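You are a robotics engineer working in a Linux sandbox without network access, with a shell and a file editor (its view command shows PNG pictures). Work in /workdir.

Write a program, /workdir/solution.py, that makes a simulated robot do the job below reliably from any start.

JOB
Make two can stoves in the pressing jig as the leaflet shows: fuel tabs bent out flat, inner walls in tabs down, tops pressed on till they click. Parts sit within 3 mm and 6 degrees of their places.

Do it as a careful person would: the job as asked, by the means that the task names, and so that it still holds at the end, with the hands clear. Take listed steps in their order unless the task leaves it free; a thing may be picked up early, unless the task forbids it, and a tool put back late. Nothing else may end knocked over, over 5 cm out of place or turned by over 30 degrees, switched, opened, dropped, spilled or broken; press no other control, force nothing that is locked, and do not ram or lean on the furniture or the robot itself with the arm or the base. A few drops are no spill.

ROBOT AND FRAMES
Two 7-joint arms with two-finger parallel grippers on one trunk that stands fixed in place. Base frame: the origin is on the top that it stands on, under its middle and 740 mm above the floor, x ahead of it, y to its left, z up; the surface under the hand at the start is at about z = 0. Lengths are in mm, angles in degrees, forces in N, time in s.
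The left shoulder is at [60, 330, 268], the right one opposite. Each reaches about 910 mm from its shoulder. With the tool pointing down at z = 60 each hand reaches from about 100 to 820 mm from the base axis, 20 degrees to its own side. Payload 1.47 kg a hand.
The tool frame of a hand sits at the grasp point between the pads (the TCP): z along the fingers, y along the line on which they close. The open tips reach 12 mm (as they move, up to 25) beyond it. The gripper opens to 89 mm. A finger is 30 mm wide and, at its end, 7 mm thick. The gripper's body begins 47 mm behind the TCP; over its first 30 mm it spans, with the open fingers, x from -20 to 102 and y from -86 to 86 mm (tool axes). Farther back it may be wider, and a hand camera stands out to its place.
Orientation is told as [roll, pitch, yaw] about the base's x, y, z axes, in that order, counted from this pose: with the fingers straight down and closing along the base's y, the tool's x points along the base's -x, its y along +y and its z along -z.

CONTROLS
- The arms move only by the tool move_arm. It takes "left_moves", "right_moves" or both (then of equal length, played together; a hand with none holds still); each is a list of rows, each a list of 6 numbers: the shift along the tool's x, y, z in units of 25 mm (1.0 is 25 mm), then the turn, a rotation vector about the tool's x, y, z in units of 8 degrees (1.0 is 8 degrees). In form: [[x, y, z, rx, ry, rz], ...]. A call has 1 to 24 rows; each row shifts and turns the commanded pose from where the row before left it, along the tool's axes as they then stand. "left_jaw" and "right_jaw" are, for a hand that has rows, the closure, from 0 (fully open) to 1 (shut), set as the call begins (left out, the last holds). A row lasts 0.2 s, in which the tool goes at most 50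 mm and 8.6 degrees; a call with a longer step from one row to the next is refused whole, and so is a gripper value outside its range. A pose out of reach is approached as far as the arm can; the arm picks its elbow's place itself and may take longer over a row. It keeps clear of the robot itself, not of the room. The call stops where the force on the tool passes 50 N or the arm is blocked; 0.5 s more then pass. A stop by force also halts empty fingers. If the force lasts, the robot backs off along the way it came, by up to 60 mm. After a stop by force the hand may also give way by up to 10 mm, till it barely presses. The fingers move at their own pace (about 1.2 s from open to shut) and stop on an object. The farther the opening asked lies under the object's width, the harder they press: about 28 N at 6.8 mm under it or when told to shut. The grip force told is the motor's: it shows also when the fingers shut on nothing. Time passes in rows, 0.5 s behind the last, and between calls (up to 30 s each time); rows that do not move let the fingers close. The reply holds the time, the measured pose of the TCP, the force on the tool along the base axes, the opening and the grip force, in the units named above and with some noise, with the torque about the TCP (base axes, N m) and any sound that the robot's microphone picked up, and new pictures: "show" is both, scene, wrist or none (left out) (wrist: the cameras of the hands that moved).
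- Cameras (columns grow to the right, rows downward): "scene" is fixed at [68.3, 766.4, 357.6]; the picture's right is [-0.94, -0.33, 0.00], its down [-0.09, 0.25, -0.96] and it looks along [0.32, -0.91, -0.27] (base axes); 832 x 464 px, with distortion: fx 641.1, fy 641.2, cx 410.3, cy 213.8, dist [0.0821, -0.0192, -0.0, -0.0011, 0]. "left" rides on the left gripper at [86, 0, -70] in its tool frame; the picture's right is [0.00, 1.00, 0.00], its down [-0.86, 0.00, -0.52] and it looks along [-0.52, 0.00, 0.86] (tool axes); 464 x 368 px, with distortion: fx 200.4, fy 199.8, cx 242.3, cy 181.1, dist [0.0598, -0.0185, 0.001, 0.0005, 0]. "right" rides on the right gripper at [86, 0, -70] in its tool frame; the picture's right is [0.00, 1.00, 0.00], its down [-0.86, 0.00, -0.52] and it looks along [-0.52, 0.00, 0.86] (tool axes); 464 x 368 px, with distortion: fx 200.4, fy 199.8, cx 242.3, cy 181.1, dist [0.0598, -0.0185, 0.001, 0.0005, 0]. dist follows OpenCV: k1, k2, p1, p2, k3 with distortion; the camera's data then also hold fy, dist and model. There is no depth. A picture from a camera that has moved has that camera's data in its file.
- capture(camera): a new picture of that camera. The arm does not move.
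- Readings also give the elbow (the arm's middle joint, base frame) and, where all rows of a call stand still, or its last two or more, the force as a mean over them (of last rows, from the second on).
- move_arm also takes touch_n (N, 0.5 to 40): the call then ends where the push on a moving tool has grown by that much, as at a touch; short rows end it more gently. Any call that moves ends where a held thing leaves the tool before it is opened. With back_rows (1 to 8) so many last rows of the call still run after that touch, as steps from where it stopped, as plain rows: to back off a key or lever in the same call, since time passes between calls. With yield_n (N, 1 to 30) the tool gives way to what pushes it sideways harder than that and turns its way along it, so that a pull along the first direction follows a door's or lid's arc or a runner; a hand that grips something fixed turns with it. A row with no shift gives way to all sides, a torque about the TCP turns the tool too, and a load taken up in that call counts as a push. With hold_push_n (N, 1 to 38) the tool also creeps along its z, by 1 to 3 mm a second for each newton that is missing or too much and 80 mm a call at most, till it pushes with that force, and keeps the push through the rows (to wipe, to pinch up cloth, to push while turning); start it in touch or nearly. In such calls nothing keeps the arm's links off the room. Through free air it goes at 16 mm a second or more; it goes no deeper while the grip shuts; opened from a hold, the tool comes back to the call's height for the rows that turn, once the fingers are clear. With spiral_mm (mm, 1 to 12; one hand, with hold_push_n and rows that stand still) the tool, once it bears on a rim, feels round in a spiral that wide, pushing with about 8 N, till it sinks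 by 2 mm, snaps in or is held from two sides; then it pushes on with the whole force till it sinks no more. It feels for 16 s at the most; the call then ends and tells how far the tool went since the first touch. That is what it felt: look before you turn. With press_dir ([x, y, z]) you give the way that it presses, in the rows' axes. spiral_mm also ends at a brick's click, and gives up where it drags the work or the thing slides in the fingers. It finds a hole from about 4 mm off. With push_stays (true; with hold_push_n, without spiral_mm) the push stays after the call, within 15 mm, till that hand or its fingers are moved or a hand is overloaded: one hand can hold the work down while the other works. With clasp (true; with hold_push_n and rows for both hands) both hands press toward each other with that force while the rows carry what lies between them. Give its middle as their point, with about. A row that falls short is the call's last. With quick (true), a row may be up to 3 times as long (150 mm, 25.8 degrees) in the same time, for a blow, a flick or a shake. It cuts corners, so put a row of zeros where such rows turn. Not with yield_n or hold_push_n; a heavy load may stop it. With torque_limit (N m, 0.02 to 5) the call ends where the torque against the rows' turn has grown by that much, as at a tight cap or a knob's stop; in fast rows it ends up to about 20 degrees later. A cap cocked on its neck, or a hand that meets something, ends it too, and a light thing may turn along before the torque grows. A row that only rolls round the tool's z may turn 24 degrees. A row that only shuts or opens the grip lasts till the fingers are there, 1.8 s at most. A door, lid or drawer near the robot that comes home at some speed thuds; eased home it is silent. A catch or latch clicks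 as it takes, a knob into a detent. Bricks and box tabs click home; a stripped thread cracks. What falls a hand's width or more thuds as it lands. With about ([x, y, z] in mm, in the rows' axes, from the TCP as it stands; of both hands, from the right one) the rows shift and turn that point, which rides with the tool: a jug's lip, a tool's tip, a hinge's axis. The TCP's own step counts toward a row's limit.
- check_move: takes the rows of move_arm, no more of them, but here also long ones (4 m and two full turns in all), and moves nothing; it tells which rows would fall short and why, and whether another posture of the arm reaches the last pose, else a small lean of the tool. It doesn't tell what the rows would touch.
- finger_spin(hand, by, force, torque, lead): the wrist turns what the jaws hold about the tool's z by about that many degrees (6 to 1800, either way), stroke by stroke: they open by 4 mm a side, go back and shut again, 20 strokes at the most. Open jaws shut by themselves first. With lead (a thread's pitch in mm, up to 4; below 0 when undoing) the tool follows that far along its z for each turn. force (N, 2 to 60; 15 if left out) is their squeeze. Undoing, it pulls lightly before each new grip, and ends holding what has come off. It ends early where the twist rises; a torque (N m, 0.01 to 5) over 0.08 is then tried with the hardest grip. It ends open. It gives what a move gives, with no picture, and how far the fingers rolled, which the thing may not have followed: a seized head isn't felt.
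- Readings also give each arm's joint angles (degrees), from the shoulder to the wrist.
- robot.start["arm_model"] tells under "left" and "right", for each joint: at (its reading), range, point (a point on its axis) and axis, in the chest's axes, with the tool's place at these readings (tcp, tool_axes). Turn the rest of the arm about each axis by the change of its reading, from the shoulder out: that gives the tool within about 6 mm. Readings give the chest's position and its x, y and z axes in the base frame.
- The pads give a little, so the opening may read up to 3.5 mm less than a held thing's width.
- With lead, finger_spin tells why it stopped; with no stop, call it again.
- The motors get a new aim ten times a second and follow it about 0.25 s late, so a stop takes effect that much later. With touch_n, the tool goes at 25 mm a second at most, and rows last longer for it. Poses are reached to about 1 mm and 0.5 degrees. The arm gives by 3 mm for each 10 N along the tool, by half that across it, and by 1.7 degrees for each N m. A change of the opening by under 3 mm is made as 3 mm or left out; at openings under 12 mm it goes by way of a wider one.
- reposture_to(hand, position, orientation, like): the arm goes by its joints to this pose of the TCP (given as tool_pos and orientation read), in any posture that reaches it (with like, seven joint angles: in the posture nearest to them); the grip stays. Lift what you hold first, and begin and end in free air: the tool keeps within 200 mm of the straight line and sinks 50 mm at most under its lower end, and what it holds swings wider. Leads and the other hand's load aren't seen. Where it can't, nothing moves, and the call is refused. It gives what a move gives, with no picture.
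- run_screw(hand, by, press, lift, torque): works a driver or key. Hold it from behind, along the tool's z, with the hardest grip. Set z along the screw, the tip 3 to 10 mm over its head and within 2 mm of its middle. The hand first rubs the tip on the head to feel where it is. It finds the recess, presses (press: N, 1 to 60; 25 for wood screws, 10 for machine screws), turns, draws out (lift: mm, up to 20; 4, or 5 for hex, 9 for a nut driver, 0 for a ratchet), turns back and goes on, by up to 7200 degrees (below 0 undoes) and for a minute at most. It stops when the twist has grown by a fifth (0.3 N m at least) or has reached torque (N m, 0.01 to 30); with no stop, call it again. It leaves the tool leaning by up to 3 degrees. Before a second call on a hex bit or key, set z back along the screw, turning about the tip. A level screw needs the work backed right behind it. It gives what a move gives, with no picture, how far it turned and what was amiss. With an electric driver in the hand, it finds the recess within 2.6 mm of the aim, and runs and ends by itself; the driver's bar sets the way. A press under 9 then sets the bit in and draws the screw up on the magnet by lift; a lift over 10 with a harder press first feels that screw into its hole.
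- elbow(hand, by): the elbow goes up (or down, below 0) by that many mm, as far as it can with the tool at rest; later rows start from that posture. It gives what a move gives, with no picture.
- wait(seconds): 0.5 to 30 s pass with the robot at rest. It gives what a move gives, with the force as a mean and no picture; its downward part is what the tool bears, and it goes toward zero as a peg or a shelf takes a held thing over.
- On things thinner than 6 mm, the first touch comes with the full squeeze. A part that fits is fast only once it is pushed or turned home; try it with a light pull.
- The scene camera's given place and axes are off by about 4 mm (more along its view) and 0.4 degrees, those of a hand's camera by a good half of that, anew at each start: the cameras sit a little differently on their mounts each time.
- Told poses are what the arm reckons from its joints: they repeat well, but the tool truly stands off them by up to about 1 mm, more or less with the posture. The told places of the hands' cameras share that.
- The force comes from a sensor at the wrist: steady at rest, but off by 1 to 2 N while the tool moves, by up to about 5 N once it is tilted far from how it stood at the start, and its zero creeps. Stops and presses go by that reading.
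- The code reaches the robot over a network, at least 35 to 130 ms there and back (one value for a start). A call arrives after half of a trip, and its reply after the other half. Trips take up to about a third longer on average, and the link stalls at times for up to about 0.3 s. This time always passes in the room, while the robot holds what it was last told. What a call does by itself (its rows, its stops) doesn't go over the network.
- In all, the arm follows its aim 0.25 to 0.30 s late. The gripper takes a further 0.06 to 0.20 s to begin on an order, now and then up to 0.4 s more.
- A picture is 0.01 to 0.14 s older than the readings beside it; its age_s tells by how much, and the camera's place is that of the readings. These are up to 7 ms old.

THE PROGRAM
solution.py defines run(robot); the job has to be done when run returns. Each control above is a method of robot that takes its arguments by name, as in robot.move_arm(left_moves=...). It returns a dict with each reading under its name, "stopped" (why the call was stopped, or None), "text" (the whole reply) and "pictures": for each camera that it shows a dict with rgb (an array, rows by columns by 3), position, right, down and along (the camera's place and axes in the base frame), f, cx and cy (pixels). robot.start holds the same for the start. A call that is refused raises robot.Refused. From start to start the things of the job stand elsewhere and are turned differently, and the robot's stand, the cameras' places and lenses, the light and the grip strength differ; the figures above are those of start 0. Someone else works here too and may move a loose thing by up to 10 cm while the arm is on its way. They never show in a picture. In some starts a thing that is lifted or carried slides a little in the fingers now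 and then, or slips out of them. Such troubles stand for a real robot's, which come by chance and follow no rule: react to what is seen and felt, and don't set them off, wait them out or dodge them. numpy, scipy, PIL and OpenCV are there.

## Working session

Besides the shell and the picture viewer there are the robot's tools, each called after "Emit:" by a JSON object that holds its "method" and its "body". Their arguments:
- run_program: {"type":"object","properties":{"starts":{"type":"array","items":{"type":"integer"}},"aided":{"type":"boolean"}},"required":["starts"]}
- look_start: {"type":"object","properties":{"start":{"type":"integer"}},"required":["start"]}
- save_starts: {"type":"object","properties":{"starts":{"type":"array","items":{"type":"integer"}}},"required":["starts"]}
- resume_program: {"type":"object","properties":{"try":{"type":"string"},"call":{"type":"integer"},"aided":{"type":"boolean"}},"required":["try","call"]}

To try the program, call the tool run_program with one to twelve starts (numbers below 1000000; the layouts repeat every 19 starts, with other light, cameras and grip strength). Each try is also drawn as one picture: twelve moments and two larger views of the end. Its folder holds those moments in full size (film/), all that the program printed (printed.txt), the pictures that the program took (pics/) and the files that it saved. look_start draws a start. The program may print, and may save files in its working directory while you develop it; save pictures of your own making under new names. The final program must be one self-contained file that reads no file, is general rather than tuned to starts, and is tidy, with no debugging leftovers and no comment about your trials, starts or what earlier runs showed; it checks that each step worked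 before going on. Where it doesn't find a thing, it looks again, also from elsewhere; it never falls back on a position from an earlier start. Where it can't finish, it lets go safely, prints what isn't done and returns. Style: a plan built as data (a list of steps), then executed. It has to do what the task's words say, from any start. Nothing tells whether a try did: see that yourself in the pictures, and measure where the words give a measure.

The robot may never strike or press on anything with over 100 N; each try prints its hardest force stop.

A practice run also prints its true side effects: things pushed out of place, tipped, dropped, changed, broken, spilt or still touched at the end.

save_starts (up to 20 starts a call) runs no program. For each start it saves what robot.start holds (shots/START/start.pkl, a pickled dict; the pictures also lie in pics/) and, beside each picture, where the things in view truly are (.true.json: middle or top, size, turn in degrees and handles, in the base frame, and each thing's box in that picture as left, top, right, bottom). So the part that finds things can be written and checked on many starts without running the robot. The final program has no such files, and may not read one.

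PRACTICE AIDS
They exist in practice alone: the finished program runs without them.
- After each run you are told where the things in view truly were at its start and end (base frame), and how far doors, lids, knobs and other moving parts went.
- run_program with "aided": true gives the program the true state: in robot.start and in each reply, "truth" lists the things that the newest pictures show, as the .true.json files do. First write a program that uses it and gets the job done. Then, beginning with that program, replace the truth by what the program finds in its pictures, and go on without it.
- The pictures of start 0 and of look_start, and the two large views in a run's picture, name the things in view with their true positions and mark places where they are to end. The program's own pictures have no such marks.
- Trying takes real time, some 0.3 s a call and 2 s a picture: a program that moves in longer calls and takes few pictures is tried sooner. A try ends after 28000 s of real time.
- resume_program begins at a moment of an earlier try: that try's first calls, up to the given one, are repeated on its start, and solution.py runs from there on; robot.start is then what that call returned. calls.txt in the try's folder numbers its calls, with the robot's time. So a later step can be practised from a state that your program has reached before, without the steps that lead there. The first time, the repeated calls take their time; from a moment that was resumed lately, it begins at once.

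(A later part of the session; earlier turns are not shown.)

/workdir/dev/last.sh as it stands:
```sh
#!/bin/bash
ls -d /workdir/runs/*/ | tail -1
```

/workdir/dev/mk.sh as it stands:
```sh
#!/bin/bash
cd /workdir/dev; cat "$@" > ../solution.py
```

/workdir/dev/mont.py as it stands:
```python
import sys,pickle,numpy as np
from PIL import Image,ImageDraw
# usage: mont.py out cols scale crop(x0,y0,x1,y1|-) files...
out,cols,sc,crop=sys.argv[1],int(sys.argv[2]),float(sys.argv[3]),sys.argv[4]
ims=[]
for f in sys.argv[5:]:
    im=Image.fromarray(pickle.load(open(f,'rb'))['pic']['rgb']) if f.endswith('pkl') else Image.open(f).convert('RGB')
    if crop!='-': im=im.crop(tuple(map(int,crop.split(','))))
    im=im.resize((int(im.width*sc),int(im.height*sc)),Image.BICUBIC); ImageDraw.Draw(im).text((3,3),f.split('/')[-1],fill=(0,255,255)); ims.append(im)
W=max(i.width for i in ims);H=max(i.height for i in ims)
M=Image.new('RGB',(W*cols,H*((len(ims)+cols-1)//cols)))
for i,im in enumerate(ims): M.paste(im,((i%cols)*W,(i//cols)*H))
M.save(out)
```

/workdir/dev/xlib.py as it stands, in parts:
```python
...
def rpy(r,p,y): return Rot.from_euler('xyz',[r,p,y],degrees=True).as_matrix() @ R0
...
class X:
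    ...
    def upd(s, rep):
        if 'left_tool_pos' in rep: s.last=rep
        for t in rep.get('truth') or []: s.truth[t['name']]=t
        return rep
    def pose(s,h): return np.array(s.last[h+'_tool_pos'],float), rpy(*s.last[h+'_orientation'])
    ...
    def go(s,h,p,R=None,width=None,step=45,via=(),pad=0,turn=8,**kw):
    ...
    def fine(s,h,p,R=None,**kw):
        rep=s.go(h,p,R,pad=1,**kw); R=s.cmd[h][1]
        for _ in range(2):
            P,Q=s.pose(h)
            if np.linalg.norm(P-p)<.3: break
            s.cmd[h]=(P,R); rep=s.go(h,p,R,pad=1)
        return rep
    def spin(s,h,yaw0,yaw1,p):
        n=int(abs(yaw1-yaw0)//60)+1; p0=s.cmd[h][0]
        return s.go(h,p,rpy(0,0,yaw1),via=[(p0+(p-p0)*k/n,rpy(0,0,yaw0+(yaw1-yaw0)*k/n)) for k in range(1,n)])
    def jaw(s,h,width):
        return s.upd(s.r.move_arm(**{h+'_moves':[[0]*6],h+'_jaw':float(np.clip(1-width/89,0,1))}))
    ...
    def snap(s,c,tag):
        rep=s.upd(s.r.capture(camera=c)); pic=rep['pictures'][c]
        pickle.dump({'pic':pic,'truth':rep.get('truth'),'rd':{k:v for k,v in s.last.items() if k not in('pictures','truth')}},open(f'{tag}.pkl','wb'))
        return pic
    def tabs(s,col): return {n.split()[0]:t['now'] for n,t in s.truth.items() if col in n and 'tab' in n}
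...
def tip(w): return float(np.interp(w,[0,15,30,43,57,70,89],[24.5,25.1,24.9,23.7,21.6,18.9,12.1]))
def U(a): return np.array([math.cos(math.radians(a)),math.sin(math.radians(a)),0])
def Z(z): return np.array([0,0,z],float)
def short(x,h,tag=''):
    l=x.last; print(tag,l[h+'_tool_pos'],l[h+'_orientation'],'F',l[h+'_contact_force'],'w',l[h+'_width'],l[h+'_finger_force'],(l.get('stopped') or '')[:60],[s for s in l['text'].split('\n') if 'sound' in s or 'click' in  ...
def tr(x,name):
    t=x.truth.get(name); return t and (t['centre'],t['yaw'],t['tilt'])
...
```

```bash
cd /workdir; d=$(dev/last.sh); cat $d/printed.txt | cut -c1-200; python3 dev/mont.py pics/t.png 3 2 120,120,360,320 $d/c0.pkl $d/c1.pkl $d/c2.pkl
```

```text
(([338.0, -102.0, 57.0], -4.0, 180), {'one': 25.0})
 [400.0, -91.6, 150.6] [4.7, 2.0, 2.7] F [0.0, 0.2, 0.0] w 65.5 0.1  []
 [338.1, -101.6, 74.1] [0.2, 0.1, 4.2] F [0.3, 0.0, 0.5] w 42.5 27.9  []
(([338.0, -101.0, 57.0], -4.0, 180), {'one': 25.0, 'three': 25.0, 'two': 25.0})
(([337.0, -102.0, 103.0], -4.0, 180), {'one': 25.0, 'three': 25.0, 'two': 25.0})
 [337.4, -102.1, 120.3] [0.3, 0.1, 4.2] F [0.1, -0.1, -0.3] w 42.5 27.8  []
-- one 15.0
(([402.0, 33.0, 59.0], 6.0, 180), {'one': 25.0, 'three': 25.0, 'two': 25.0})
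 [402.6, 33.3, 76.3] [0.3, -0.1, 14.7] F [0.2, -0.1, 0.0] w 42.5 28.4  []
touch -0.29999999999999716 (([402.0, 33.0, 56.0], 6.0, 180), {'one': 25.0, 'three': 25.0, 'two': 25.0})
 [402.7, 33.4, 73.4] [0.3, -0.1, 14.7] F [0.2, 0.0, 1.1] w 42.5 27.5 stopped in row 6 (left hand): the force on the tool changed  []
-1.5 -0.3 [0.1, 0.1, 2.7] [-0.02, 0.07, -0.01] ([402.0, 33.0, 56.0], 6.0, 180) {'one': 25.0, 'three': 25.0, 'two': 25.0}
-3 -1.1 [0.1, -0.1, 5.3] [-0.1, 0.08, 0.0] ([403.0, 33.0, 55.0], 6.0, 179) {'one': 25.1, 'three': 25.0, 'two': 25.0}
-4 -1.7 [0.2, 0.0, 5.7] [-0.11, 0.08, -0.01] ([404.0, 33.0, 54.0], 6.0, 178) {'one': 25.1, 'three': 25.0, 'two': 25.0}
-5 -2.3 [0.2, 0.0, 5.3] [-0.09, 0.06, 0.0] ([405.0, 34.0, 54.0], 6.0, 176) {'one': 25.2, 'three': 25.0, 'two': 25.0}
-6.5 -4.2 [0.7, -0.1, 5.5] [-0.08, 0.07, 0.0] ([406.0, 34.0, 52.0], 6.0, 171) {'one': 25.3, 'three': 25.0, 'two': 25.0}
-8 -6.4 [1.0, 0.5, 3.8] [-0.06, 0.03, 0.01] ([406.0, 35.0, 50.0], 6.0, 170) {'one': 57.6, 'three': 25.0, 'two': 25.0}
-9.5 -8.5 [0.0, 0.2, 3.1] [-0.04, 0.03, -0.01] ([405.0, 35.0, 48.0], 6.0, 170) {'one': 78.4, 'three': 25.0, 'two': 25.0}
(([405.0, 36.0, 107.0], 6.0, 170), {'one': 78.4, 'three': 25.0, 'two': 25.0})
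-- two 135.0
(([403.0, 33.0, 60.0], 127.0, 169), {'one': 78.4, 'three': 25.0, 'two': 25.0})
 [402.4, 32.7, 76.9] [0.0, 0.2, 134.9] F [-0.1, 0.0, 0.1] w 42.5 28.0  []
touch -0.10000000000000853 (([403.0, 33.0, 57.0], 127.0, 169), {'one': 78.4, 'three': 25.0, 'two': 25.0})
 [402.6, 33.0, 73.6] [0.1, 0.2, 134.9] F [0.0, -0.3, 1.3] w 42.5 28.2 stopped in row 7 (left hand): the force on the tool changed  []
-1.5 -0.2 [0.0, -0.2, 2.8] [0.0, 0.03, -0.01] ([403.0, 33.0, 56.0], 127.0, 169) {'one': 78.4, 'three': 25.0, 'two': 25.0}
-3 -0.7 [0.0, -0.3, 4.7] [-0.04, 0.07, 0.0] ([404.0, 33.0, 56.0], 127.0, 169) {'one': 78.4, 'three': 25.0, 'two': 25.1}
-4 -1.3 [0.2, -0.3, 6.4] [-0.04, 0.12, 0.0] ([405.0, 34.0, 55.0], 127.0, 169) {'one': 78.4, 'three': 25.0, 'two': 25.1}
-5 -3.1 [0.7, -0.3, 4.8] [-0.02, 0.05, 0.01] ([406.0, 34.0, 54.0], 127.0, 169) {'one': 78.4, 'three': 25.0, 'two': 59.9}
-6.5 -5.1 [0.2, -0.4, 3.7] [0.0, 0.06, 0.0] ([406.0, 35.0, 52.0], 127.0, 169) {'one': 78.4, 'three': 25.0, 'two': 85.3}
-8 -5.9 [0.1, -0.1, 4.6] [-0.03, 0.08, 0.0] ([406.0, 35.0, 51.0], 127.0, 169) {'one': 78.4, 'three': 25.0, 'two': 85.3}
-9.5 -6.8 [-0.2, 1.6, 7.1] [0.0, 0.14, -0.04] ([406.0, 36.0, 50.0], 127.0, 169) {'one': 78.4, 'three': 25.0, 'two': 85.3}
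(([405.0, 36.0, 107.0], 127.0, 169), {'one': 78.4, 'three': 25.0, 'two': 85.3})
-- three 255.0
(([403.0, 33.0, 60.0], -113.0, 170), {'one': 78.4, 'three': 25.0, 'two': 85.3})
 [402.8, 32.7, 76.6] [0.0, 0.1, -104.7] F [0.1, -0.4, 0.5] w 42.5 28.1  []
touch 2.5999999999999943 (([403.0, 33.0, 60.0], -113.0, 170), {'one': 78.4, 'three': 25.0, 'two': 85.3})
 [402.9, 32.6, 76.3] [-0.1, 0.1, -104.7] F [0.3, -0.3, 0.9] w 42.5 28.2 stopped in row 3 (left hand): the force on the tool changed  []
-1.5 -0.1 [0.4, -0.2, 3.0] [0.0, 0.05, -0.01] ([403.0, 34.0, 59.0], -113.0, 170) {'one': 78.4, 'three': 25.0, 'two': 85.3}
-3 -3.0 [0.5, 0.2, 0.0] [0.06, -0.02, 0.0] ([403.0, 35.0, 57.0], -113.0, 169) {'one': 78.4, 'three': 25.0, 'two': 85.3}
-4 -3.8 [0.9, 0.6, 0.2] [0.05, -0.04, 0.0] ([404.0, 34.0, 55.0], -113.0, 169) {'one': 78.4, 'three': 25.0, 'two': 85.3}
-5 -5.2 [0.6, 0.4, 0.3] [0.03, -0.03, 0.0] ([404.0, 34.0, 54.0], -113.0, 169) {'one': 78.4, 'three': 25.0, 'two': 85.3}
-6.5 -5.9 [0.3, 0.3, 0.3] [0.03, -0.03, 0.0] ([404.0, 34.0, 53.0], -113.0, 169) {'one': 78.4, 'three': 25.0, 'two': 85.3}
-8 -8.0 [0.5, 0.3, 0.3] [0.07, -0.01, 0.0] ([403.0, 34.0, 52.0], -113.0, 169) {'one': 78.4, 'three': 25.0, 'two': 85.3}
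-9.5 -8.9 [0.5, 0.2, 0.4] [0.03, 0.01, 0.0] ([404.0, 34.0, 51.0], -113.0, 169) {'one': 78.4, 'three': 25.0, 'two': 85.3}
(([403.0, 34.0, 107.0], -113.0, 170), {'one': 78.4, 'three': 25.0, 'two': 85.3})
........................................................................................................................................................................................................
```

View /workdir/pics/t.png

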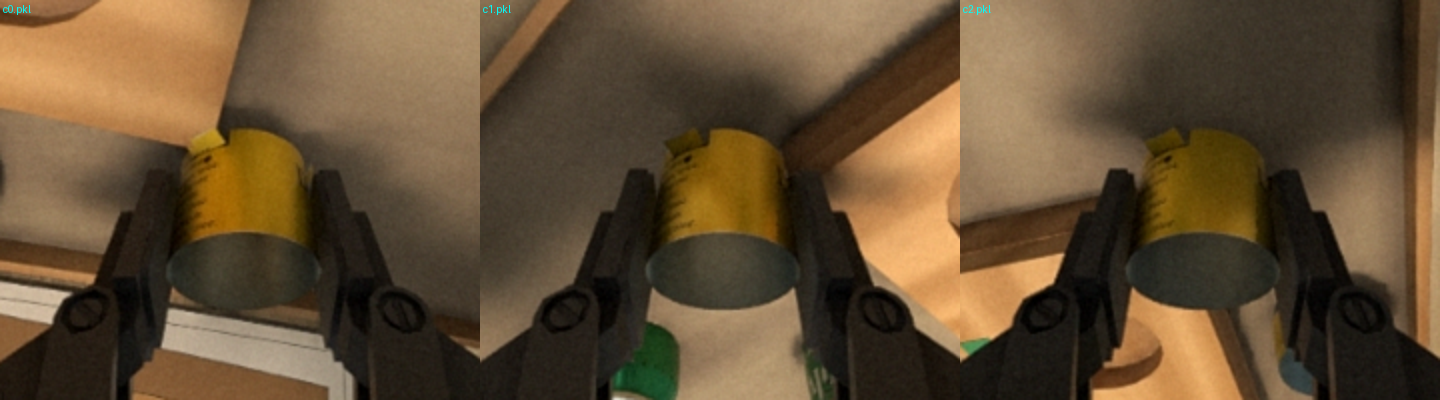

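```bash
cd /workdir/dev
cat > e10.py <<'E'
def run(robot):
    x=X(robot); h='left'; N='yellow inner wall'
    def T():
        x.snap(h,'t'); return tr(x,N),x.tabs('yellow')
    J=np.array([335,-105,0.]); g=11+tip(43)
    x.snap(h,'d0'); print(T()); short(x,h)
    S=J+[30,190,0]; base=39; cur=3
    for k,(name,rel,push) in enumerate([('two',0,7),('one',120,9),('three',240,11)]):
        c=np.array(x.truth[N]['centre'])*[1,1,0]
        a=x.truth[N]['yaw']+98.6+rel; yaw=(a-90+30)%180-30
        x.spin(h,cur,yaw,c+Z(130)); x.fine(h,c+Z(base+g),step=10); x.jaw(h,20); short(x,h); print(T())
        x.go(h,c+Z(120)); cur=yaw
        V=J+[30,125,0]; d=-90
        y=(yaw+d-a+30)%360-30; print('--',name,y)
        P=lambda r,z: V-U(d)*r+Z(39+g+z)
        x.spin(h,cur,y,P(18,40)); cur=y; x.fine(h,P(18,3),step=12); print(T()); short(x,h)
        x.go(h,P(18,-9),step=1,touch_n=1.5); z0=x.pose(h)[0][2]; print('touch',z0-39-g,T()); short(x,h)
        R=x.cmd[h][1]
        for j in range(10):
            d_=R.T@(-U(d))*(0 if j==0 else 1)/25/4
            rep=x.upd(robot.move_arm(left_moves=[list(map(float,d_))+[0,0,0]]*4,hold_push_n=push)); p=x.pose(h)[0]
            print(j,(p-V).round(1)[:2],round(p[2]-z0,1),rep[h+'_contact_force'],rep['stopped'],*T())
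            if p[2]<z0-3: break
        rep=x.upd(robot.move_arm(left_moves=[[0]*6]*5,hold_push_n=push)); p=x.pose(h)[0]; print(round(p[2]-z0,1),rep[h+'_contact_force'],*T()); print(rep['text'][:300])
        x.snap(h,f'c{k}'); x.cmd[h]=(p,R)
        x.go(h,p+Z(20),step=10); print(T()); short(x,h)
        base=9; x.go(h,S+Z(39+g+20)); x.go(h,S+Z(base+g+4),step=10); x.go(h,S+Z(base+g-6),step=2,touch_n=1.5); short(x,h); x.jaw(h,62); x.go(h,S+Z(130)); print(T())
    print('.'*1500)
E
./mk.sh xlib.py e10.py
```

```text
(no output)
```

Emit:
{"method": "resume_program", "body": {"try": "runs/011_start1", "call": 33, "aided": true}}

```text
start 1: the program ran to its end; ended at 160 s after 124 calls; force stops 0; side effects: none; picture: runs/015_start1/film.png
truly, at the start (base frame, mm): green can bottom middle [441.0, -251.0, 23.0], turned -166.0 degrees; green inner wall middle [265.0, 85.0, 27.0], turned 90.0 degrees; yellow can bottom middle [439.0, -84.0, 23.0], turned -2.0 degrees; yellow inner wall middle [265.0, -295.0, 27.0], turned 90.0 degrees; green can top middle [345.0, 169.0, 27.0], turned 165.0 degrees; yellow can top middle [335.0, -405.0, 27.0], turned -90.0 degrees; three dot green fuel tab middle [257.0, 105.0, 42.0], turned to 25.0 degrees (shut 0.0, open 90.0); one dot green fuel tab middle [251.0, 68.0, 42.0], turned to 25.0 degrees (shut 0.0, open 90.0); one dot yellow fuel tab middle [252.0, -312.0, 42.0], turned to 25.0 degrees (shut 0.0, open 90.0); pressing jig middle [335.0, -105.0, 24.0], turned -90.0 degrees; stove leaflet middle [611.0, -79.0, 133.0], turned -91.0 degrees; stove making board middle [335.0, -105.0, 15.0], turned -90.0 degrees
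truly, at the end (base frame, mm): green can bottom middle [441.0, -251.0, 23.0], turned -166.0 degrees; green inner wall middle [265.0, 85.0, 27.0], turned 90.0 degrees; yellow can bottom middle [439.0, -84.0, 23.0], turned -2.0 degrees; yellow inner wall middle [365.0, 86.0, 27.0], turned -69.0 degrees; green can top middle [345.0, 169.0, 27.0], turned 165.0 degrees; yellow can top middle [335.0, -405.0, 27.0], turned -90.0 degrees; two dot green fuel tab middle [287.0, 82.0, 42.0], turned to 25.0 degrees (shut 0.0, open 90.0); three dot yellow fuel tab middle [365.0, 64.0, 12.0], turned to 29.1 degrees (shut 0.0, open 90.0); one dot yellow fuel tab middle [346.0, 97.0, 12.0], turned to 26.8 degrees (shut 0.0, open 90.0); three dot green fuel tab middle [257.0, 105.0, 42.0], turned to 25.0 degrees (shut 0.0, open 90.0); one dot green fuel tab middle [251.0, 68.0, 42.0], turned to 25.0 degrees (shut 0.0, open 90.0); pressing jig middle [335.0, -105.0, 24.0], turned -90.0 degrees; stove making board middle [335.0, -105.0, 15.0], turned -90.0 degrees; stove leaflet middle [611.0, -79.0, 133.0], turned -91.0 degrees; checked dish towel middle [636.0, 352.0, 24.0], its own corners [[645.0, 220.0, 1.0], [587.0, 319.0, 1.0], [707.0, 468.0, 1.0], [688.0, 312.0, 14.0]], 19% lying open; green camp t-shirt middle [596.0, -535.0, 35.0], its own corners (two of the hem, then the upper outer ends) [[677.0, -539.0, 2.0], [601.0, -558.0, 1.0], [580.0, -436.0, 1.0], [657.0, -608.0, 3.0]], the middle of its top edge [504.0, -482.0, 2.0], 17% lying open
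truly, parts that move: three dot green fuel tab turns from 0 (shut) to 90 (open) degrees: 25 at the start, 25 to 25 on the way, 25 at the end; one dot green fuel tab turns from 0 (shut) to 90 (open) degrees: 25 at the start, 25 to 25 on the way, 25 at the end; one dot yellow fuel tab turns from 0 (shut) to 90 (open) degrees: 25 at the start, 25 to 28.1 on the way, 26.8 at the end; two dot green fuel tab turns from 0 (shut) to 90 (open) degrees: 25 at the start, 25 to 25 on the way, 25 at the end; three dot yellow fuel tab turns from 0 (shut) to 90 (open) degrees: 25 at the start, 25 to 29.1 on the way, 29.1 at the end; two dot yellow fuel tab turns from 0 (shut) to 90 (open) degrees: 25 at the start, 25 to 25.8 on the way, 25.4 at the end
) {'one': 26.8, 'three': 25.0, 'two': 25.4}
8 [-0.5 25. ] -7.4 [-0.1, 0.0, 0.1] None ([365.0, 45.0, 50.0], -69.0, 179) {'one': 26.8, 'three': 29.1, 'two': 25.4}
-10.7 [-1.6, 3.0, 11.0] ([365.0, 44.0, 47.0], -69.0, 178) {'one': 26.8, 'three': 29.1, 'two': 25.4}
clock: 152.0
left_tool_pos: [364.8, 44.4, 62.4]
left_orientation: [-0.8, -0.1, -0.2]
left_contact_force: [-1.6, 3.0, 11.0]
left_mean force: [-1.49, 3.26, 9.59]
left_moment: [-0.16, 0.01, -0.04]
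left_width: 42.5
left_finger_force: 28.1
left_joint angles: [140.6, -72.1, -89.2, 133.3, -76.4, 77.6, -87.
SHORT left 4.2 0.4 [140.6, -70.8, -86.9, 132.8, -74.0, 79.1, -87.7]
(([365.0, 45.0, 62.0], -69.0, 179), {'one': 26.8, 'three': 29.1, 'two': 25.4})
 [364.6, 44.4, 78.2] [-0.2, -0.4, -0.1] F [-0.1, -0.1, 0.1] w 42.5 27.5  []
 [364.8, 85.2, 43.2] [-0.2, -0.3, -0.1] F [-0.3, 0.1, 0.7] w 42.5 28.0 stopped in row 4 (left hand): the force on the tool changed  []
(([365.0, 86.0, 27.0], -69.0, 180), {'one': 26.8, 'three': 29.1, 'two': 25.4})
............................................................................................................................................................................................................................................................................................................................................................................................................................................................................................................................................................................................................................................................................................................................................................................................................................................................................................................................................................................................................................................................................................................................................................................................................................................................................................................................................................................................................................................................................................................................................................
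```

```bash
cd /workdir; d=$(dev/last.sh); cat $d/printed.txt | cut -c1-200
```

```text
(([338.0, -102.0, 57.0], -4.0, 180), {'one': 25.0})
 [400.0, -91.6, 150.6] [4.7, 2.0, 2.7] F [0.0, 0.2, 0.0] w 65.5 0.1  []
 [337.8, -102.3, 73.4] [-0.1, 0.0, 4.3] F [0.2, -0.1, 0.2] w 42.5 27.8  []
(([338.0, -102.0, 57.0], -4.0, 180), {'one': 25.0, 'three': 25.0, 'two': 25.0})
-- two 180.0
(([365.0, 39.0, 61.0], 171.0, 180), {'one': 25.0, 'three': 25.0, 'two': 25.0})
 [364.6, 38.0, 77.5] [-0.2, 0.1, 179.5] F [0.0, 0.0, 0.2] w 42.5 27.7  []
touch -0.10000000000000853 (([365.0, 39.0, 57.0], 171.0, 180), {'one': 25.0, 'three': 25.0, 'two': 25.0})
 [364.7, 38.2, 73.6] [-0.2, 0.1, 179.5] F [0.2, -0.2, 0.6] w 42.5 27.9 stopped in row 6 (left hand): the force on the tool changed  []
0 [-0.1 17.5] -0.2 [-0.6, 1.0, 6.9] None ([366.0, 38.0, 57.0], 171.0, 180) {'one': 25.0, 'three': 25.0, 'two': 25.0}
1 [-0.1 17.6] -0.2 [0.0, -1.0, 5.6] None ([366.0, 38.0, 57.0], 171.0, 179) {'one': 25.0, 'three': 25.0, 'two': 25.0}
2 [ 0.  17.7] -0.2 [-0.6, -0.1, 8.2] None ([366.0, 38.0, 57.0], 171.0, 179) {'one': 25.0, 'three': 25.0, 'two': 25.0}
3 [ 0.3 18.9] -0.4 [0.3, -2.1, 5.4] None ([366.0, 39.0, 57.0], 171.0, 179) {'one': 25.0, 'three': 25.0, 'two': 25.0}
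4 [ 0.4 19.5] -0.3 [-0.3, -1.1, 7.7] None ([366.0, 40.0, 57.0], 171.0, 179) {'one': 25.0, 'three': 25.0, 'two': 25.0}
5 [ 0.2 20.5] -0.2 [0.1, -1.9, 5.3] None ([366.0, 41.0, 57.0], 171.0, 179) {'one': 25.0, 'three': 25.0, 'two': 25.0}
6 [-0.7 23.3] -3.5 [-0.1, -0.2, 0.0] None ([365.0, 44.0, 54.0], 171.0, 180) {'one': 25.0, 'three': 25.0, 'two': 25.8}
-10.8 [-1.5, 3.8, 8.7] ([365.0, 44.0, 46.0], 171.0, 180) {'one': 25.0, 'three': 25.0, 'two': 25.4}
clock: 70.5
left_tool_pos: [364.7, 43.2, 62.8]
left_orientation: [0.0, 0.0, 179.5]
left_contact_force: [-1.5, 3.8, 8.7]
left_mean force: [-0.86, 2.18, 5.14]
left_moment: [-0.09, 0.03, -0.04]
left_width: 42.5
left_finger_force: 28.2
left_joint angles: [142.5, -48.9, -96.6, 134.3, -61.3, 58.6, 85.5]
l
(([365.0, 44.0, 64.0], 171.0, 180), {'one': 25.0, 'three': 25.0, 'two': 25.4})
 [364.5, 43.5, 80.8] [-0.2, 0.1, 179.6] F [0.1, -0.1, 0.1] w 42.5 28.0  []
 [364.7, 84.7, 43.6] [-0.2, 0.1, 179.5] F [0.1, -0.1, 0.5] w 42.5 28.6 stopped in row 3 (left hand): the force on the tool changed  []
(([366.0, 85.0, 27.0], 171.0, 180), {'one': 25.0, 'three': 25.0, 'two': 25.4})
 [365.9, 85.0, 43.6] [0.1, 0.0, 119.9] F [0.0, -0.3, 0.6] w 42.5 27.6  []
(([366.0, 86.0, 27.0], 171.0, 180), {'one': 25.0, 'three': 25.0, 'two': 25.4})
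-- one 0.0
(([366.0, 38.0, 60.0], 52.0, 180), {'one': 25.0, 'three': 25.0, 'two': 25.4})
 [365.1, 37.8, 76.7] [0.1, 0.2, 0.4] F [0.0, -0.1, 0.0] w 42.5 27.8  []
touch 0.0 (([366.0, 38.0, 57.0], 52.0, 180), {'one': 25.0, 'three': 25.0, 'two': 25.4})
 [365.2, 37.5, 73.7] [0.0, 0.2, 0.3] F [-0.1, -0.2, 0.5] w 42.5 28.0 stopped in row 6 (left hand): the force on the tool changed  []
0 [ 0.8 17. ] -0.2 [-1.2, 2.0, 9.9] None ([366.0, 37.0, 57.0], 52.0, 179) {'one': 25.0, 'three': 25.0, 'two': 25.4}
1 [ 0.8 17.1] -0.2 [-0.3, -1.7, 7.3] None ([366.0, 37.0, 57.0], 52.0, 179) {'one': 25.0, 'three': 25.0, 'two': 25.4}
2 [ 0.9 17.1] -0.3 [-0.8, -0.7, 9.3] None ([366.0, 37.0, 57.0], 52.0, 179) {'one': 25.0, 'three': 25.0, 'two': 25.4}
3 [ 0.9 17.5] -0.3 [-0.2, -2.7, 8.4] None ([367.0, 37.0, 57.0], 52.0, 179) {'one': 25.0, 'three': 25.0, 'two': 25.4}
4 [ 1.5 18.4] -0.5 [-0.2, -2.8, 8.5] None ([367.0, 38.0, 57.0], 52.0, 179) {'one': 25.0, 'three': 25.0, 'two': 25.4}
5 [ 1.4 19.1] -0.8 [-0.3, -2.9, 8.4] None ([367.0, 39.0, 57.0], 52.0, 179) {'one': 25.0, 'three': 25.0, 'two': 25.4}
6 [ 1.7 20. ] -0.7 [-0.3, -2.9, 8.6] None ([367.0, 40.0, 57.0], 52.0, 179) {'one': 25.0, 'three': 25.0, 'two': 25.4}
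7 [ 1.5 20.6] -0.8 [-0.2, -3.0, 8.7] None ([367.0, 41.0, 57.0], 52.0, 179) {'one': 25.0, 'three': 25.0, 'two': 25.4}
8 [ 0.6 24.4] -6.4 [0.2, 0.1, 0.1] None ([366.0, 45.0, 51.0], 52.0, 179) {'one': 28.1, 'three': 25.0, 'two': 25.4}
-10.9 [-0.1, 1.9, 8.3] ([367.0, 44.0, 46.0], 52.0, 179) {'one': 26.8, 'three': 25.0, 'two': 25.4}
clock: 108.2
left_tool_pos: [366.0, 43.7, 62.8]
left_orientation: [-0.4, 0.0, 0.3]
left_contact_force: [-0.1, 1.9, 8.3]
left_mean force: [-0.28, 2.35, 6.83]
left_moment: [-0.09, -0.03, -0.04]
left_width: 42.5
left_finger_force: 27.6
left_joint angles: [141.3, -75.6, -88.1, 132.6, -78.0, 81.3, -86.5]
SHORT left 4.6 0.1 [141.3, -74.4, -85.9, 131.9, -75.5, 82.7, -86.9]
(([366.0, 44.0, 62.0], 52.0, 179), {'one': 26.8, 'three': 25.0, 'two': 25.4})
 [365.4, 43.9, 78.2] [0.1, 0.2, 0.3] F [0.0, -0.2, 0.1] w 42.5 27.8  []
 [365.6, 85.4, 43.6] [0.1, 0.2, 0.2] F [0.0, 0.0, 0.7] w 42.5 28.4 stopped in row 4 (left hand): the force on the tool changed  []
(([366.0, 86.0, 27.0], 52.0, 180), {'one': 26.8, 'three': 25.0, 'two': 25.4})
 [366.6, 86.1, 43.5] [0.0, 0.2, 120.6] F [-0.2, -0.1, 0.5] w 42.5 28.5  []
(([367.0, 86.0, 27.0], 52.0, 180), {'one': 26.8, 'three': 25.0, 'two': 25.4})
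-- three 0.0
(([366.0, 39.0, 61.0], -69.0, 180), {'one': 26.8, 'three': 25.0, 'two': 25.4})
 [365.0, 38.4, 77.3] [-0.3, -0.1, -0.1] F [-0.2, -0.1, 0.3] w 42.5 28.1  []
touch -0.6000000000000085 (([365.0, 38.0, 57.0], -69.0, 180), {'one': 26.8, 'three': 25.0, 'two': 25.4})
 [364.8, 38.0, 73.1] [-0.3, 0.0, -0.2] F [-0.3, 0.0, 0.7] w 42.5 27.6 stopped in row 6 (left hand): the force on the tool changed  []
0 [ 0.5 17.3] -0.4 [-1.6, 2.3, 10.4] None ([366.0, 38.0, 57.0], -69.0, 179) {'one': 26.8, 'three': 25.0, 'two': 25.4}
1 [ 0.5 17.4] -0.5 [-0.7, -0.4, 9.4] None ([366.0, 38.0, 57.0], -69.0, 178) {'one': 26.8, 'three': 25.0, 'two': 25.4}
2 [ 0.6 17.4] -0.5 [-1.1, 0.6, 11.4] None ([366.0, 38.0, 57.0], -69.0, 178) {'one': 26.8, 'three': 25.0, 'two': 25.4}
3 [ 0.5 17.8] -0.6 [-0.3, -1.3, 10.6] None ([366.0, 38.0, 56.0], -69.0, 178) {'one': 26.8, 'three': 25.0, 'two': 25.4}
4 [ 0.5 18.8] -1.0 [0.7, -3.1, 10.1] None ([366.0, 39.0, 56.0], -69.0, 178) {'one': 26.8, 'three': 25.0, 'two': 25.4}
5 [ 0.6 19.6] -0.8 [0.2, -2.3, 10.9] None ([366.0, 40.0, 56.0], -69.0, 178) {'one': 26.8, 'three': 25.0, 'two': 25.4}
6 [ 0.5 19.9] -0.9 [0.7, -3.4, 11.7] None ([366.0, 40.0, 56.0], -69.0, 178) {'one': 26.8, 'three': 25.0, 'two': 25.4}
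7 [ 0.4 20.7] -1.1 [-0.5, -3.3, 10.4] None ([366.0, 41.0, 56.0], -69.0, 178) {'one': 26.8, 'three': 25.0, 'two': 25.4}
8 [-0.5 25. ] -7.4 [-0.1, 0.0, 0.1] None ([365.0, 45.0, 50.0], -69.0, 179) {'one': 26.8, 'three': 29.1, 'two': 25.4}
-10.7 [-1.6, 3.0, 11.0] ([365.0, 44.0, 47.0], -69.0, 178) {'one': 26.8, 'three': 29.1, 'two': 25.4}
clock: 152.0
left_tool_pos: [364.8, 44.4, 62.4]
left_orientation: [-0.8, -0.1, -0.2]
left_contact_force: [-1.6, 3.0, 11.0]
left_mean force: [-1.49, 3.26, 9.59]
left_moment: [-0.16, 0.01, -0.04]
left_width: 42.5
left_finger_force: 28.1
left_joint angles: [140.6, -72.1, -89.2, 133.3, -76.4, 77.6, -87.
SHORT left 4.2 0.4 [140.6, -70.8, -86.9, 132.8, -74.0, 79.1, -87.7]
(([365.0, 45.0, 62.0], -69.0, 179), {'one': 26.8, 'three': 29.1, 'two': 25.4})
 [364.6, 44.4, 78.2] [-0.2, -0.4, -0.1] F [-0.1, -0.1, 0.1] w 42.5 27.5  []
 [364.8, 85.2, 43.2] [-0.2, -0.3, -0.1] F [-0.3, 0.1, 0.7] w 42.5 28.0 stopped in row 4 (left hand): the force on the tool changed  []
(([365.0, 86.0, 27.0], -69.0, 180), {'one': 26.8, 'three': 29.1, 'two': 25.4})
........................................................................................................................................................................................................
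```

```bash
cd /workdir/dev
cat > e11.py <<'E'
def run(robot):
    x=X(robot); h='left'; N='yellow inner wall'
    def T():
        x.snap(h,'t'); return tr(x,N),x.tabs('yellow')
    J=np.array([335,-105,0.]); g=11+tip(43)
    x.snap(h,'d0'); print(T()); short(x,h)
    S=J+[30,190,0]; base=39; cur=3
    for k,(name,rel,al,push) in enumerate([('two',0,20,10),('one',120,27,10),('three',240,14,10)]):
        c=np.array(x.truth[N]['centre'])*[1,1,0]
        a=x.truth[N]['yaw']+98.6+rel; yaw=(a-90+30)%180-30
        x.spin(h,cur,yaw,c+Z(130)); x.fine(h,c+Z(base+g),step=10); x.jaw(h,20); short(x,h); print(T())
        x.go(h,c+Z(120)); cur=yaw
        V=J+[30,125,0]; d=-90
        y=(yaw+d-a+30)%360-30; print('--',name,y,al)
        def P(e,z,al):
            Q=Rot.from_rotvec(np.cross(Z(1),U(d))*np.radians(al)).as_matrix()
            return V+U(d)*e+Z(39+z)+Q@(-U(d)*22.6+Z(g)), Q@rpy(0,0,y)
        x.spin(h,cur,y,P(12,40,0)[0]); cur=y; x.go(h,*P(12,20,al)); x.fine(h,*P(12,3,al),step=12); print(T()); short(x,h)
        x.go(h,*P(12,-9,al),step=1,touch_n=1.5); z0=x.pose(h)[0][2]-P(12,0,al)[0][2]; p0=x.pose(h)[0]; print('touch',z0,T()); short(x,h)
        z=z0-push/2.3
        for e in [12,11,10,9,8,7,6,5]:
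            rep=x.go(h,*P(e,z,al),step=1,pad=2); p=x.pose(h)[0]; f=rep[h+'_contact_force']
            print(e,(p-p0).round(1),f,rep['stopped'],*T()); z-=(push-f[2])/2.3*.7
        x.snap(h,f'c{k}')
        x.go(h,*P(e,20,al),step=10); x.go(h,*P(e,30,0)); print(T()); short(x,h)
        base=9; x.go(h,S+Z(39+g+20)); x.go(h,S+Z(base+g+4),step=10); x.go(h,S+Z(base+g-6),step=2,touch_n=1.5); short(x,h); x.jaw(h,62); x.go(h,S+Z(130)); print(T())
    print('.'*1500)
E
./mk.sh xlib.py e11.py
```

```text
(no output)
```

Emit:
{"method": "resume_program", "body": {"try": "runs/011_start1", "call": 33, "aided": true}}

```text
start 1: the program ran to its end; ended at 164 s after 125 calls; force stops 0; side effects: none; picture: runs/016_start1/film.png
truly, at the start (base frame, mm): green can bottom middle [441.0, -251.0, 23.0], turned -166.0 degrees; green inner wall middle [265.0, 85.0, 27.0], turned 90.0 degrees; yellow can bottom middle [439.0, -84.0, 23.0], turned -2.0 degrees; yellow inner wall middle [265.0, -295.0, 27.0], turned 90.0 degrees; green can top middle [345.0, 169.0, 27.0], turned 165.0 degrees; yellow can top middle [335.0, -405.0, 27.0], turned -90.0 degrees; three dot green fuel tab middle [257.0, 105.0, 42.0], turned to 25.0 degrees (shut 0.0, open 90.0); one dot green fuel tab middle [251.0, 68.0, 42.0], turned to 25.0 degrees (shut 0.0, open 90.0); one dot yellow fuel tab middle [252.0, -312.0, 42.0], turned to 25.0 degrees (shut 0.0, open 90.0); pressing jig middle [335.0, -105.0, 24.0], turned -90.0 degrees; stove leaflet middle [611.0, -79.0, 133.0], turned -91.0 degrees; stove making board middle [335.0, -105.0, 15.0], turned -90.0 degrees
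truly, at the end (base frame, mm): green can bottom middle [441.0, -251.0, 23.0], turned -166.0 degrees; green inner wall middle [265.0, 85.0, 27.0], turned 90.0 degrees; yellow can bottom middle [439.0, -84.0, 23.0], turned -2.0 degrees; yellow inner wall middle [367.0, 86.0, 27.0], turned -68.0 degrees; green can top middle [345.0, 169.0, 27.0], turned 165.0 degrees; yellow can top middle [335.0, -405.0, 27.0], turned -90.0 degrees; two dot green fuel tab middle [287.0, 82.0, 42.0], turned to 25.0 degrees (shut 0.0, open 90.0); one dot yellow fuel tab middle [348.0, 96.0, 12.0], turned to 25.1 degrees (shut 0.0, open 90.0); three dot yellow fuel tab middle [367.0, 64.0, 12.0], turned to 25.0 degrees (shut 0.0, open 90.0); three dot green fuel tab middle [257.0, 106.0, 42.0], turned to 25.0 degrees (shut 0.0, open 90.0); one dot green fuel tab middle [251.0, 68.0, 42.0], turned to 25.0 degrees (shut 0.0, open 90.0); pressing jig middle [335.0, -104.0, 24.0], turned -90.0 degrees; stove making board middle [335.0, -105.0, 15.0], turned -90.0 degrees; stove leaflet middle [611.0, -79.0, 133.0], turned -91.0 degrees; checked dish towel middle [636.0, 352.0, 24.0], its own corners [[645.0, 220.0, 1.0], [587.0, 319.0, 1.0], [707.0, 468.0, 1.0], [688.0, 312.0, 14.0]], 19% lying open; green camp t-shirt middle [596.0, -535.0, 35.0], its own corners (two of the hem, then the upper outer ends) [[677.0, -539.0, 2.0], [601.0, -558.0, 1.0], [580.0, -436.0, 1.0], [657.0, -608.0, 3.0]], the middle of its top edge [504.0, -482.0, 2.0], 17% lying open
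truly, parts that move: three dot green fuel tab turns from 0 (shut) to 90 (open) degrees: 25 at the start, 25 to 25 on the way, 25 at the end; one dot green fuel tab turns from 0 (shut) to 90 (open) degrees: 25 at the start, 25 to 25 on the way, 25 at the end; one dot yellow fuel tab turns from 0 (shut) to 90 (open) degrees: 25 at the start, 25 to 25.1 on the way, 25.1 at the end; two dot green fuel tab turns from 0 (shut) to 90 (open) degrees: 25 at the start, 25 to 25 on the way, 25 at the end; three dot yellow fuel tab turns from 0 (shut) to 90 (open) degrees: 25 at the start, 25 to 25 on the way, 25 at the end; two dot yellow fuel tab turns from 0 (shut) to 90 (open) degrees: 25 at the start, 25 to 25 on the way, 25 at the end
) {'one': 25.1, 'three': 25.0, 'two': 25.0}
9 [ 0.5  0.2 -0.5] [-0.7, -1.7, 9.6] None ([367.0, 26.0, 61.0], -68.0, 167) {'one': 25.1, 'three': 25.0, 'two': 25.0}
8 [ 0.3  1.  -0.5] [0.0, -2.8, 9.1] None ([367.0, 26.0, 61.0], -68.0, 167) {'one': 25.1, 'three': 25.0, 'two': 25.0}
7 [ 0.3  2.  -0.6] [0.1, -3.4, 9.0] None ([367.0, 27.0, 61.0], -68.0, 167) {'one': 25.1, 'three': 25.0, 'two': 25.0}
6 [ 0.2  2.7 -0.6] [0.1, -3.0, 9.1] None ([367.0, 28.0, 61.0], -68.0, 167) {'one': 25.1, 'three': 25.0, 'two': 25.0}
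5 [ 0.3  3.7 -0.6] [-0.3, -3.0, 10.9] None ([367.0, 29.0, 61.0], -68.0, 168) {'one': 25.1, 'three': 25.0, 'two': 25.0}
(([367.0, 38.0, 87.0], -69.0, 180), {'one': 25.1, 'three': 25.0, 'two': 25.0})
 [365.1, 37.6, 103.2] [0.2, -0.2, -0.2] F [-0.5, -0.1, 0.0] w 42.5 28.2  []
 [365.4, 85.1, 43.6] [0.1, 0.2, -0.1] F [-0.2, 0.2, 0.7] w 42.5 28.3 stopped in row 4 (left hand): the force on the tool changed  []
(([367.0, 86.0, 27.0], -68.0, 180), {'one': 25.1, 'three': 25.0, 'two': 25.0})
............................................................................................................................................................................................................................................................................................................................................................................................................................................................................................................................................................................................................................................................................................................................................................................................................................................................................................................................................................................................................................................................................................................................................................................................................................................................................................................................................................................................................................................................................................................................................................
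```

```bash
cd /workdir; d=$(dev/last.sh); cat $d/printed.txt | cut -c1-170
```

```text
(([338.0, -102.0, 57.0], -4.0, 180), {'one': 25.0})
 [400.0, -91.6, 150.6] [4.7, 2.0, 2.7] F [0.0, 0.2, 0.0] w 65.5 0.1  []
 [337.5, -101.7, 73.8] [0.2, 0.0, 4.4] F [0.1, 0.0, 0.2] w 42.5 27.7  []
(([338.0, -102.0, 57.0], -4.0, 180), {'one': 25.0, 'three': 25.0, 'two': 25.0})
-- two 180.0 20
(([365.0, 24.0, 66.0], 172.0, 160), {'one': 25.0, 'three': 25.0, 'two': 25.0})
 [364.7, 17.8, 82.0] [-20.2, 0.2, 179.5] F [0.1, -0.2, 0.3] w 42.5 27.7  []
touch -0.5369891804311351 (([365.0, 24.0, 63.0], 172.0, 160), {'one': 25.0, 'three': 25.0, 'two': 25.0})
 [365.1, 17.8, 78.8] [-20.2, 0.2, 179.5] F [0.3, -0.3, 1.0] w 42.5 28.1 stopped in row 6 (left hand): the force on the tool changed  []
12 [ 0.5 -0.7 -0.5] [-0.8, 2.7, 10.4] None ([366.0, 23.0, 63.0], 172.0, 160) {'one': 25.0, 'three': 25.0, 'two': 25.0}
11 [ 0.7 -1.1 -0.6] [-0.5, 1.2, 9.9] None ([366.0, 23.0, 63.0], 172.0, 160) {'one': 25.0, 'three': 25.0, 'two': 25.0}
10 [ 0.7 -1.1 -0.6] [0.0, -0.2, 9.1] None ([366.0, 23.0, 63.0], 172.0, 160) {'one': 25.0, 'three': 25.0, 'two': 25.0}
9 [ 0.6 -0.7 -0.6] [0.6, -1.6, 8.3] None ([366.0, 23.0, 63.0], 172.0, 161) {'one': 25.0, 'three': 25.0, 'two': 25.0}
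8 [ 0.5  0.4 -0.7] [0.4, -3.2, 7.6] None ([366.0, 24.0, 63.0], 172.0, 161) {'one': 25.0, 'three': 25.0, 'two': 25.0}
7 [ 0.5  0.9 -0.9] [0.2, -2.4, 10.1] None ([366.0, 25.0, 63.0], 172.0, 161) {'one': 25.0, 'three': 25.0, 'two': 25.0}
6 [ 0.4  1.6 -0.8] [0.2, -2.5, 10.1] None ([366.0, 25.0, 63.0], 172.0, 161) {'one': 25.0, 'three': 25.0, 'two': 25.0}
5 [ 0.2  2.3 -0.9] [0.1, -2.8, 9.9] None ([366.0, 26.0, 62.0], 172.0, 161) {'one': 25.0, 'three': 25.0, 'two': 25.0}
(([365.0, 38.0, 87.0], 172.0, 179), {'one': 25.0, 'three': 25.0, 'two': 25.0})
 [365.1, 37.6, 103.2] [0.1, -0.3, -179.7] F [0.3, 0.0, 0.1] w 42.5 28.0  []
 [364.8, 84.7, 43.7] [0.0, -0.3, -179.7] F [0.0, -0.1, 0.5] w 42.5 27.4 stopped in row 4 (left hand): the force on the tool changed  []
(([365.0, 85.0, 27.0], 172.0, 180), {'one': 25.0, 'three': 25.0, 'two': 25.0})
 [365.1, 84.8, 43.2] [0.0, 0.2, 120.5] F [0.0, -0.1, 0.3] w 42.5 27.9  []
(([365.0, 85.0, 27.0], 172.0, 180), {'one': 25.0, 'three': 25.0, 'two': 25.0})
-- one 0.0 27
(([366.0, 20.0, 69.0], 48.0, 153), {'one': 25.0, 'three': 25.0, 'two': 25.0})
 [365.7, 12.0, 83.6] [27.0, -0.1, -0.1] F [0.3, -0.3, 0.3] w 42.5 28.2  []
touch -1.2781116834501063 (([366.0, 19.0, 65.0], 48.0, 153), {'one': 25.0, 'three': 25.0, 'two': 25.0})
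 [365.5, 11.3, 78.9] [26.9, -0.1, -0.1] F [0.3, -0.4, 1.4] w 42.5 27.9 stopped in row 7 (left hand): the force on the tool changed  []
12 [-0.2  0.4 -0.4] [0.4, 0.4, 9.4] None ([366.0, 19.0, 64.0], 48.0, 153) {'one': 25.0, 'three': 25.0, 'two': 25.0}
11 [-0.4  0.7 -0.4] [0.9, -0.9, 8.9] None ([366.0, 19.0, 64.0], 48.0, 154) {'one': 25.0, 'three': 25.0, 'two': 25.0}
10 [-0.2  1.6 -0.4] [0.3, -2.3, 8.5] None ([366.0, 20.0, 64.0], 48.0, 154) {'one': 25.0, 'three': 25.0, 'two': 25.0}
9 [-0.2  2.1 -0.5] [0.1, -1.9, 10.6] None ([366.0, 21.0, 64.0], 48.0, 154) {'one': 25.0, 'three': 25.0, 'two': 25.0}
8 [-0.3  2.4 -0.4] [0.1, -2.0, 10.7] None ([366.0, 21.0, 64.0], 48.0, 154) {'one': 25.0, 'three': 25.0, 'two': 25.0}
7 [-0.8  3.9 -0.3] [0.5, -2.6, 8.5] None ([366.0, 23.0, 64.0], 48.0, 154) {'one': 25.1, 'three': 25.0, 'two': 25.0}
6 [-0.8  4.3 -0.3] [0.2, -1.8, 10.7] None ([366.0, 23.0, 64.0], 48.0, 154) {'one': 25.1, 'three': 25.0, 'two': 25.0}
5 [-0.9  5.8 -0.6] [0.3, -2.7, 8.6] None ([365.0, 25.0, 64.0], 48.0, 154) {'one': 25.1, 'three': 25.0, 'two': 25.0}
(([365.0, 38.0, 88.0], 51.0, 179), {'one': 25.1, 'three': 25.0, 'two': 25.0})
 [364.4, 38.3, 104.0] [-0.1, -0.2, 0.1] F [0.1, -0.1, 0.1] w 42.5 27.7  []
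 [365.1, 85.2, 43.1] [0.0, -0.1, 0.1] F [0.0, -0.2, 0.7] w 42.5 28.1 stopped in row 5 (left hand): the force on the tool changed  []
(([366.0, 85.0, 27.0], 51.0, 180), {'one': 25.1, 'three': 25.0, 'two': 25.0})
 [366.8, 84.5, 43.6] [0.1, -0.1, 119.7] F [-0.1, -0.1, 0.3] w 42.5 27.8  []
(([366.0, 86.0, 27.0], 51.0, 180), {'one': 25.1, 'three': 25.0, 'two': 25.0})
-- three 0.0 14
(([366.0, 26.0, 66.0], -68.0, 166), {'one': 25.1, 'three': 25.0, 'two': 25.0})
 [364.9, 21.7, 81.4] [14.0, 0.1, 0.3] F [-0.1, -0.1, 0.2] w 42.5 28.3  []
touch -0.6366965423295738 (([367.0, 26.0, 61.0], -68.0, 166), {'one': 25.1, 'three': 25.0, 'two': 25.0})
 [365.2, 21.4, 77.5] [14.0, 0.1, 0.3] F [-0.1, -0.2, 0.7] w 42.5 27.7 stopped in row 6 (left hand): the force on the tool changed  []
12 [ 0.4 -0.5 -0.2] [-0.9, 1.5, 9.0] None ([367.0, 25.0, 61.0], -68.0, 166) {'one': 25.1, 'three': 25.0, 'two': 25.0}
11 [ 0.5 -0.5 -0.4] [-0.2, 0.3, 9.9] None ([367.0, 25.0, 61.0], -68.0, 167) {'one': 25.1, 'three': 25.0, 'two': 25.0}
10 [ 0.4 -0.2 -0.5] [0.4, -1.4, 9.3] None ([367.0, 25.0, 61.0], -68.0, 167) {'one': 25.1, 'three': 25.0, 'two': 25.0}
9 [ 0.5  0.2 -0.5] [-0.7, -1.7, 9.6] None ([367.0, 26.0, 61.0], -68.0, 167) {'one': 25.1, 'three': 25.0, 'two': 25.0}
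8 [ 0.3  1.  -0.5] [0.0, -2.8, 9.1] None ([367.0, 26.0, 61.0], -68.0, 167) {'one': 25.1, 'three': 25.0, 'two': 25.0}
7 [ 0.3  2.  -0.6] [0.1, -3.4, 9.0] None ([367.0, 27.0, 61.0], -68.0, 167) {'one': 25.1, 'three': 25.0, 'two': 25.0}
6 [ 0.2  2.7 -0.6] [0.1, -3.0, 9.1] None ([367.0, 28.0, 61.0], -68.0, 167) {'one': 25.1, 'three': 25.0, 'two': 25.0}
5 [ 0.3  3.7 -0.6] [-0.3, -3.0, 10.9] None ([367.0, 29.0, 61.0], -68.0, 168) {'one': 25.1, 'three': 25.0, 'two': 25.0}
(([367.0, 38.0, 87.0], -69.0, 180), {'one': 25.1, 'three': 25.0, 'two': 25.0})
 [365.1, 37.6, 103.2] [0.2, -0.2, -0.2] F [-0.5, -0.1, 0.0] w 42.5 28.2  []
 [365.4, 85.1, 43.6] [0.1, 0.2, -0.1] F [-0.2, 0.2, 0.7] w 42.5 28.3 stopped in row 4 (left hand): the force on the tool changed  []
(([367.0, 86.0, 27.0], -68.0, 180), {'one': 25.1, 'three': 25.0, 'two': 25.0})
..........................................................................................................................................................................
```

```bash
cd /workdir/dev
cat > e12.py <<'E'
def run(robot):
    x=X(robot); h='left'; N='yellow inner wall'
    def T():
        x.snap(h,'t'); return tr(x,N),x.tabs('yellow')
    J=np.array([335,-105,0.]); g=11+tip(43)
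    x.snap(h,'d0'); print(T()); short(x,h)
    base=39; cur=3
    c=np.array(x.truth[N]['centre'])*[1,1,0]
    a=x.truth[N]['yaw']+98.6; yaw=(a-90+30)%180-30
    x.spin(h,cur,yaw,c+Z(130)); x.fine(h,c+Z(base+g),step=10)
    for o in [4,8,12,16,20,0]:
        x.go(h,c+Z(base+g),rpy(0,0,yaw+o),pad=1); x.jaw(h,36); w=x.last[h+'_width']; print(o,w,x.last[h+'_orientation'][2],T()); x.jaw(h,56)
    a=x.truth[N]['yaw']+98.6; yaw=(a-90+30)%180-30
    x.go(h,c+Z(base+g),rpy(0,0,yaw),pad=1); x.jaw(h,20)
    x.go(h,c+Z(120)); cur=yaw
    V=J+[30,125,0]; d=-90
    y=(yaw+d-a+30)%360-30
    P=lambda r,z: V-U(d)*r+Z(39+g+z)
    x.spin(h,cur,y,P(28,40)); x.fine(h,P(27,-4),step=12)
    for r in np.arange(26,20,-.5):
        rep=x.go(h,P(r,-4),pad=2); f=rep[h+'_contact_force']; print('side',r,(x.pose(h)[0]-P(0,0)).round(1),f,rep.get(h+'_mean force'))
        if f[1]>1.6: break
    print(T())
    x.go(h,P(27,-4),step=5); x.go(h,P(27,3),step=5)
    for r in np.arange(19.5,25.5,.4):
        x.go(h,P(r-2,2),step=5); x.fine(h,P(r,1.5),step=2); p1=x.pose(h)[0]-P(0,0); Cm=x.cmd[h]
        rep=x.go(h,P(r,-3),step=.6,touch_n=1.5); p2=x.pose(h)[0]-P(0,0)
        print('peck',round(r,1),p1.round(1),p2.round(1),rep[h+'_contact_force'],bool(rep['stopped']))
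        x.go(h,P(r,2),step=2)
    print(T())
    print('.'*1500)
E
./mk.sh xlib.py e12.py
```

```text
(no output)
```

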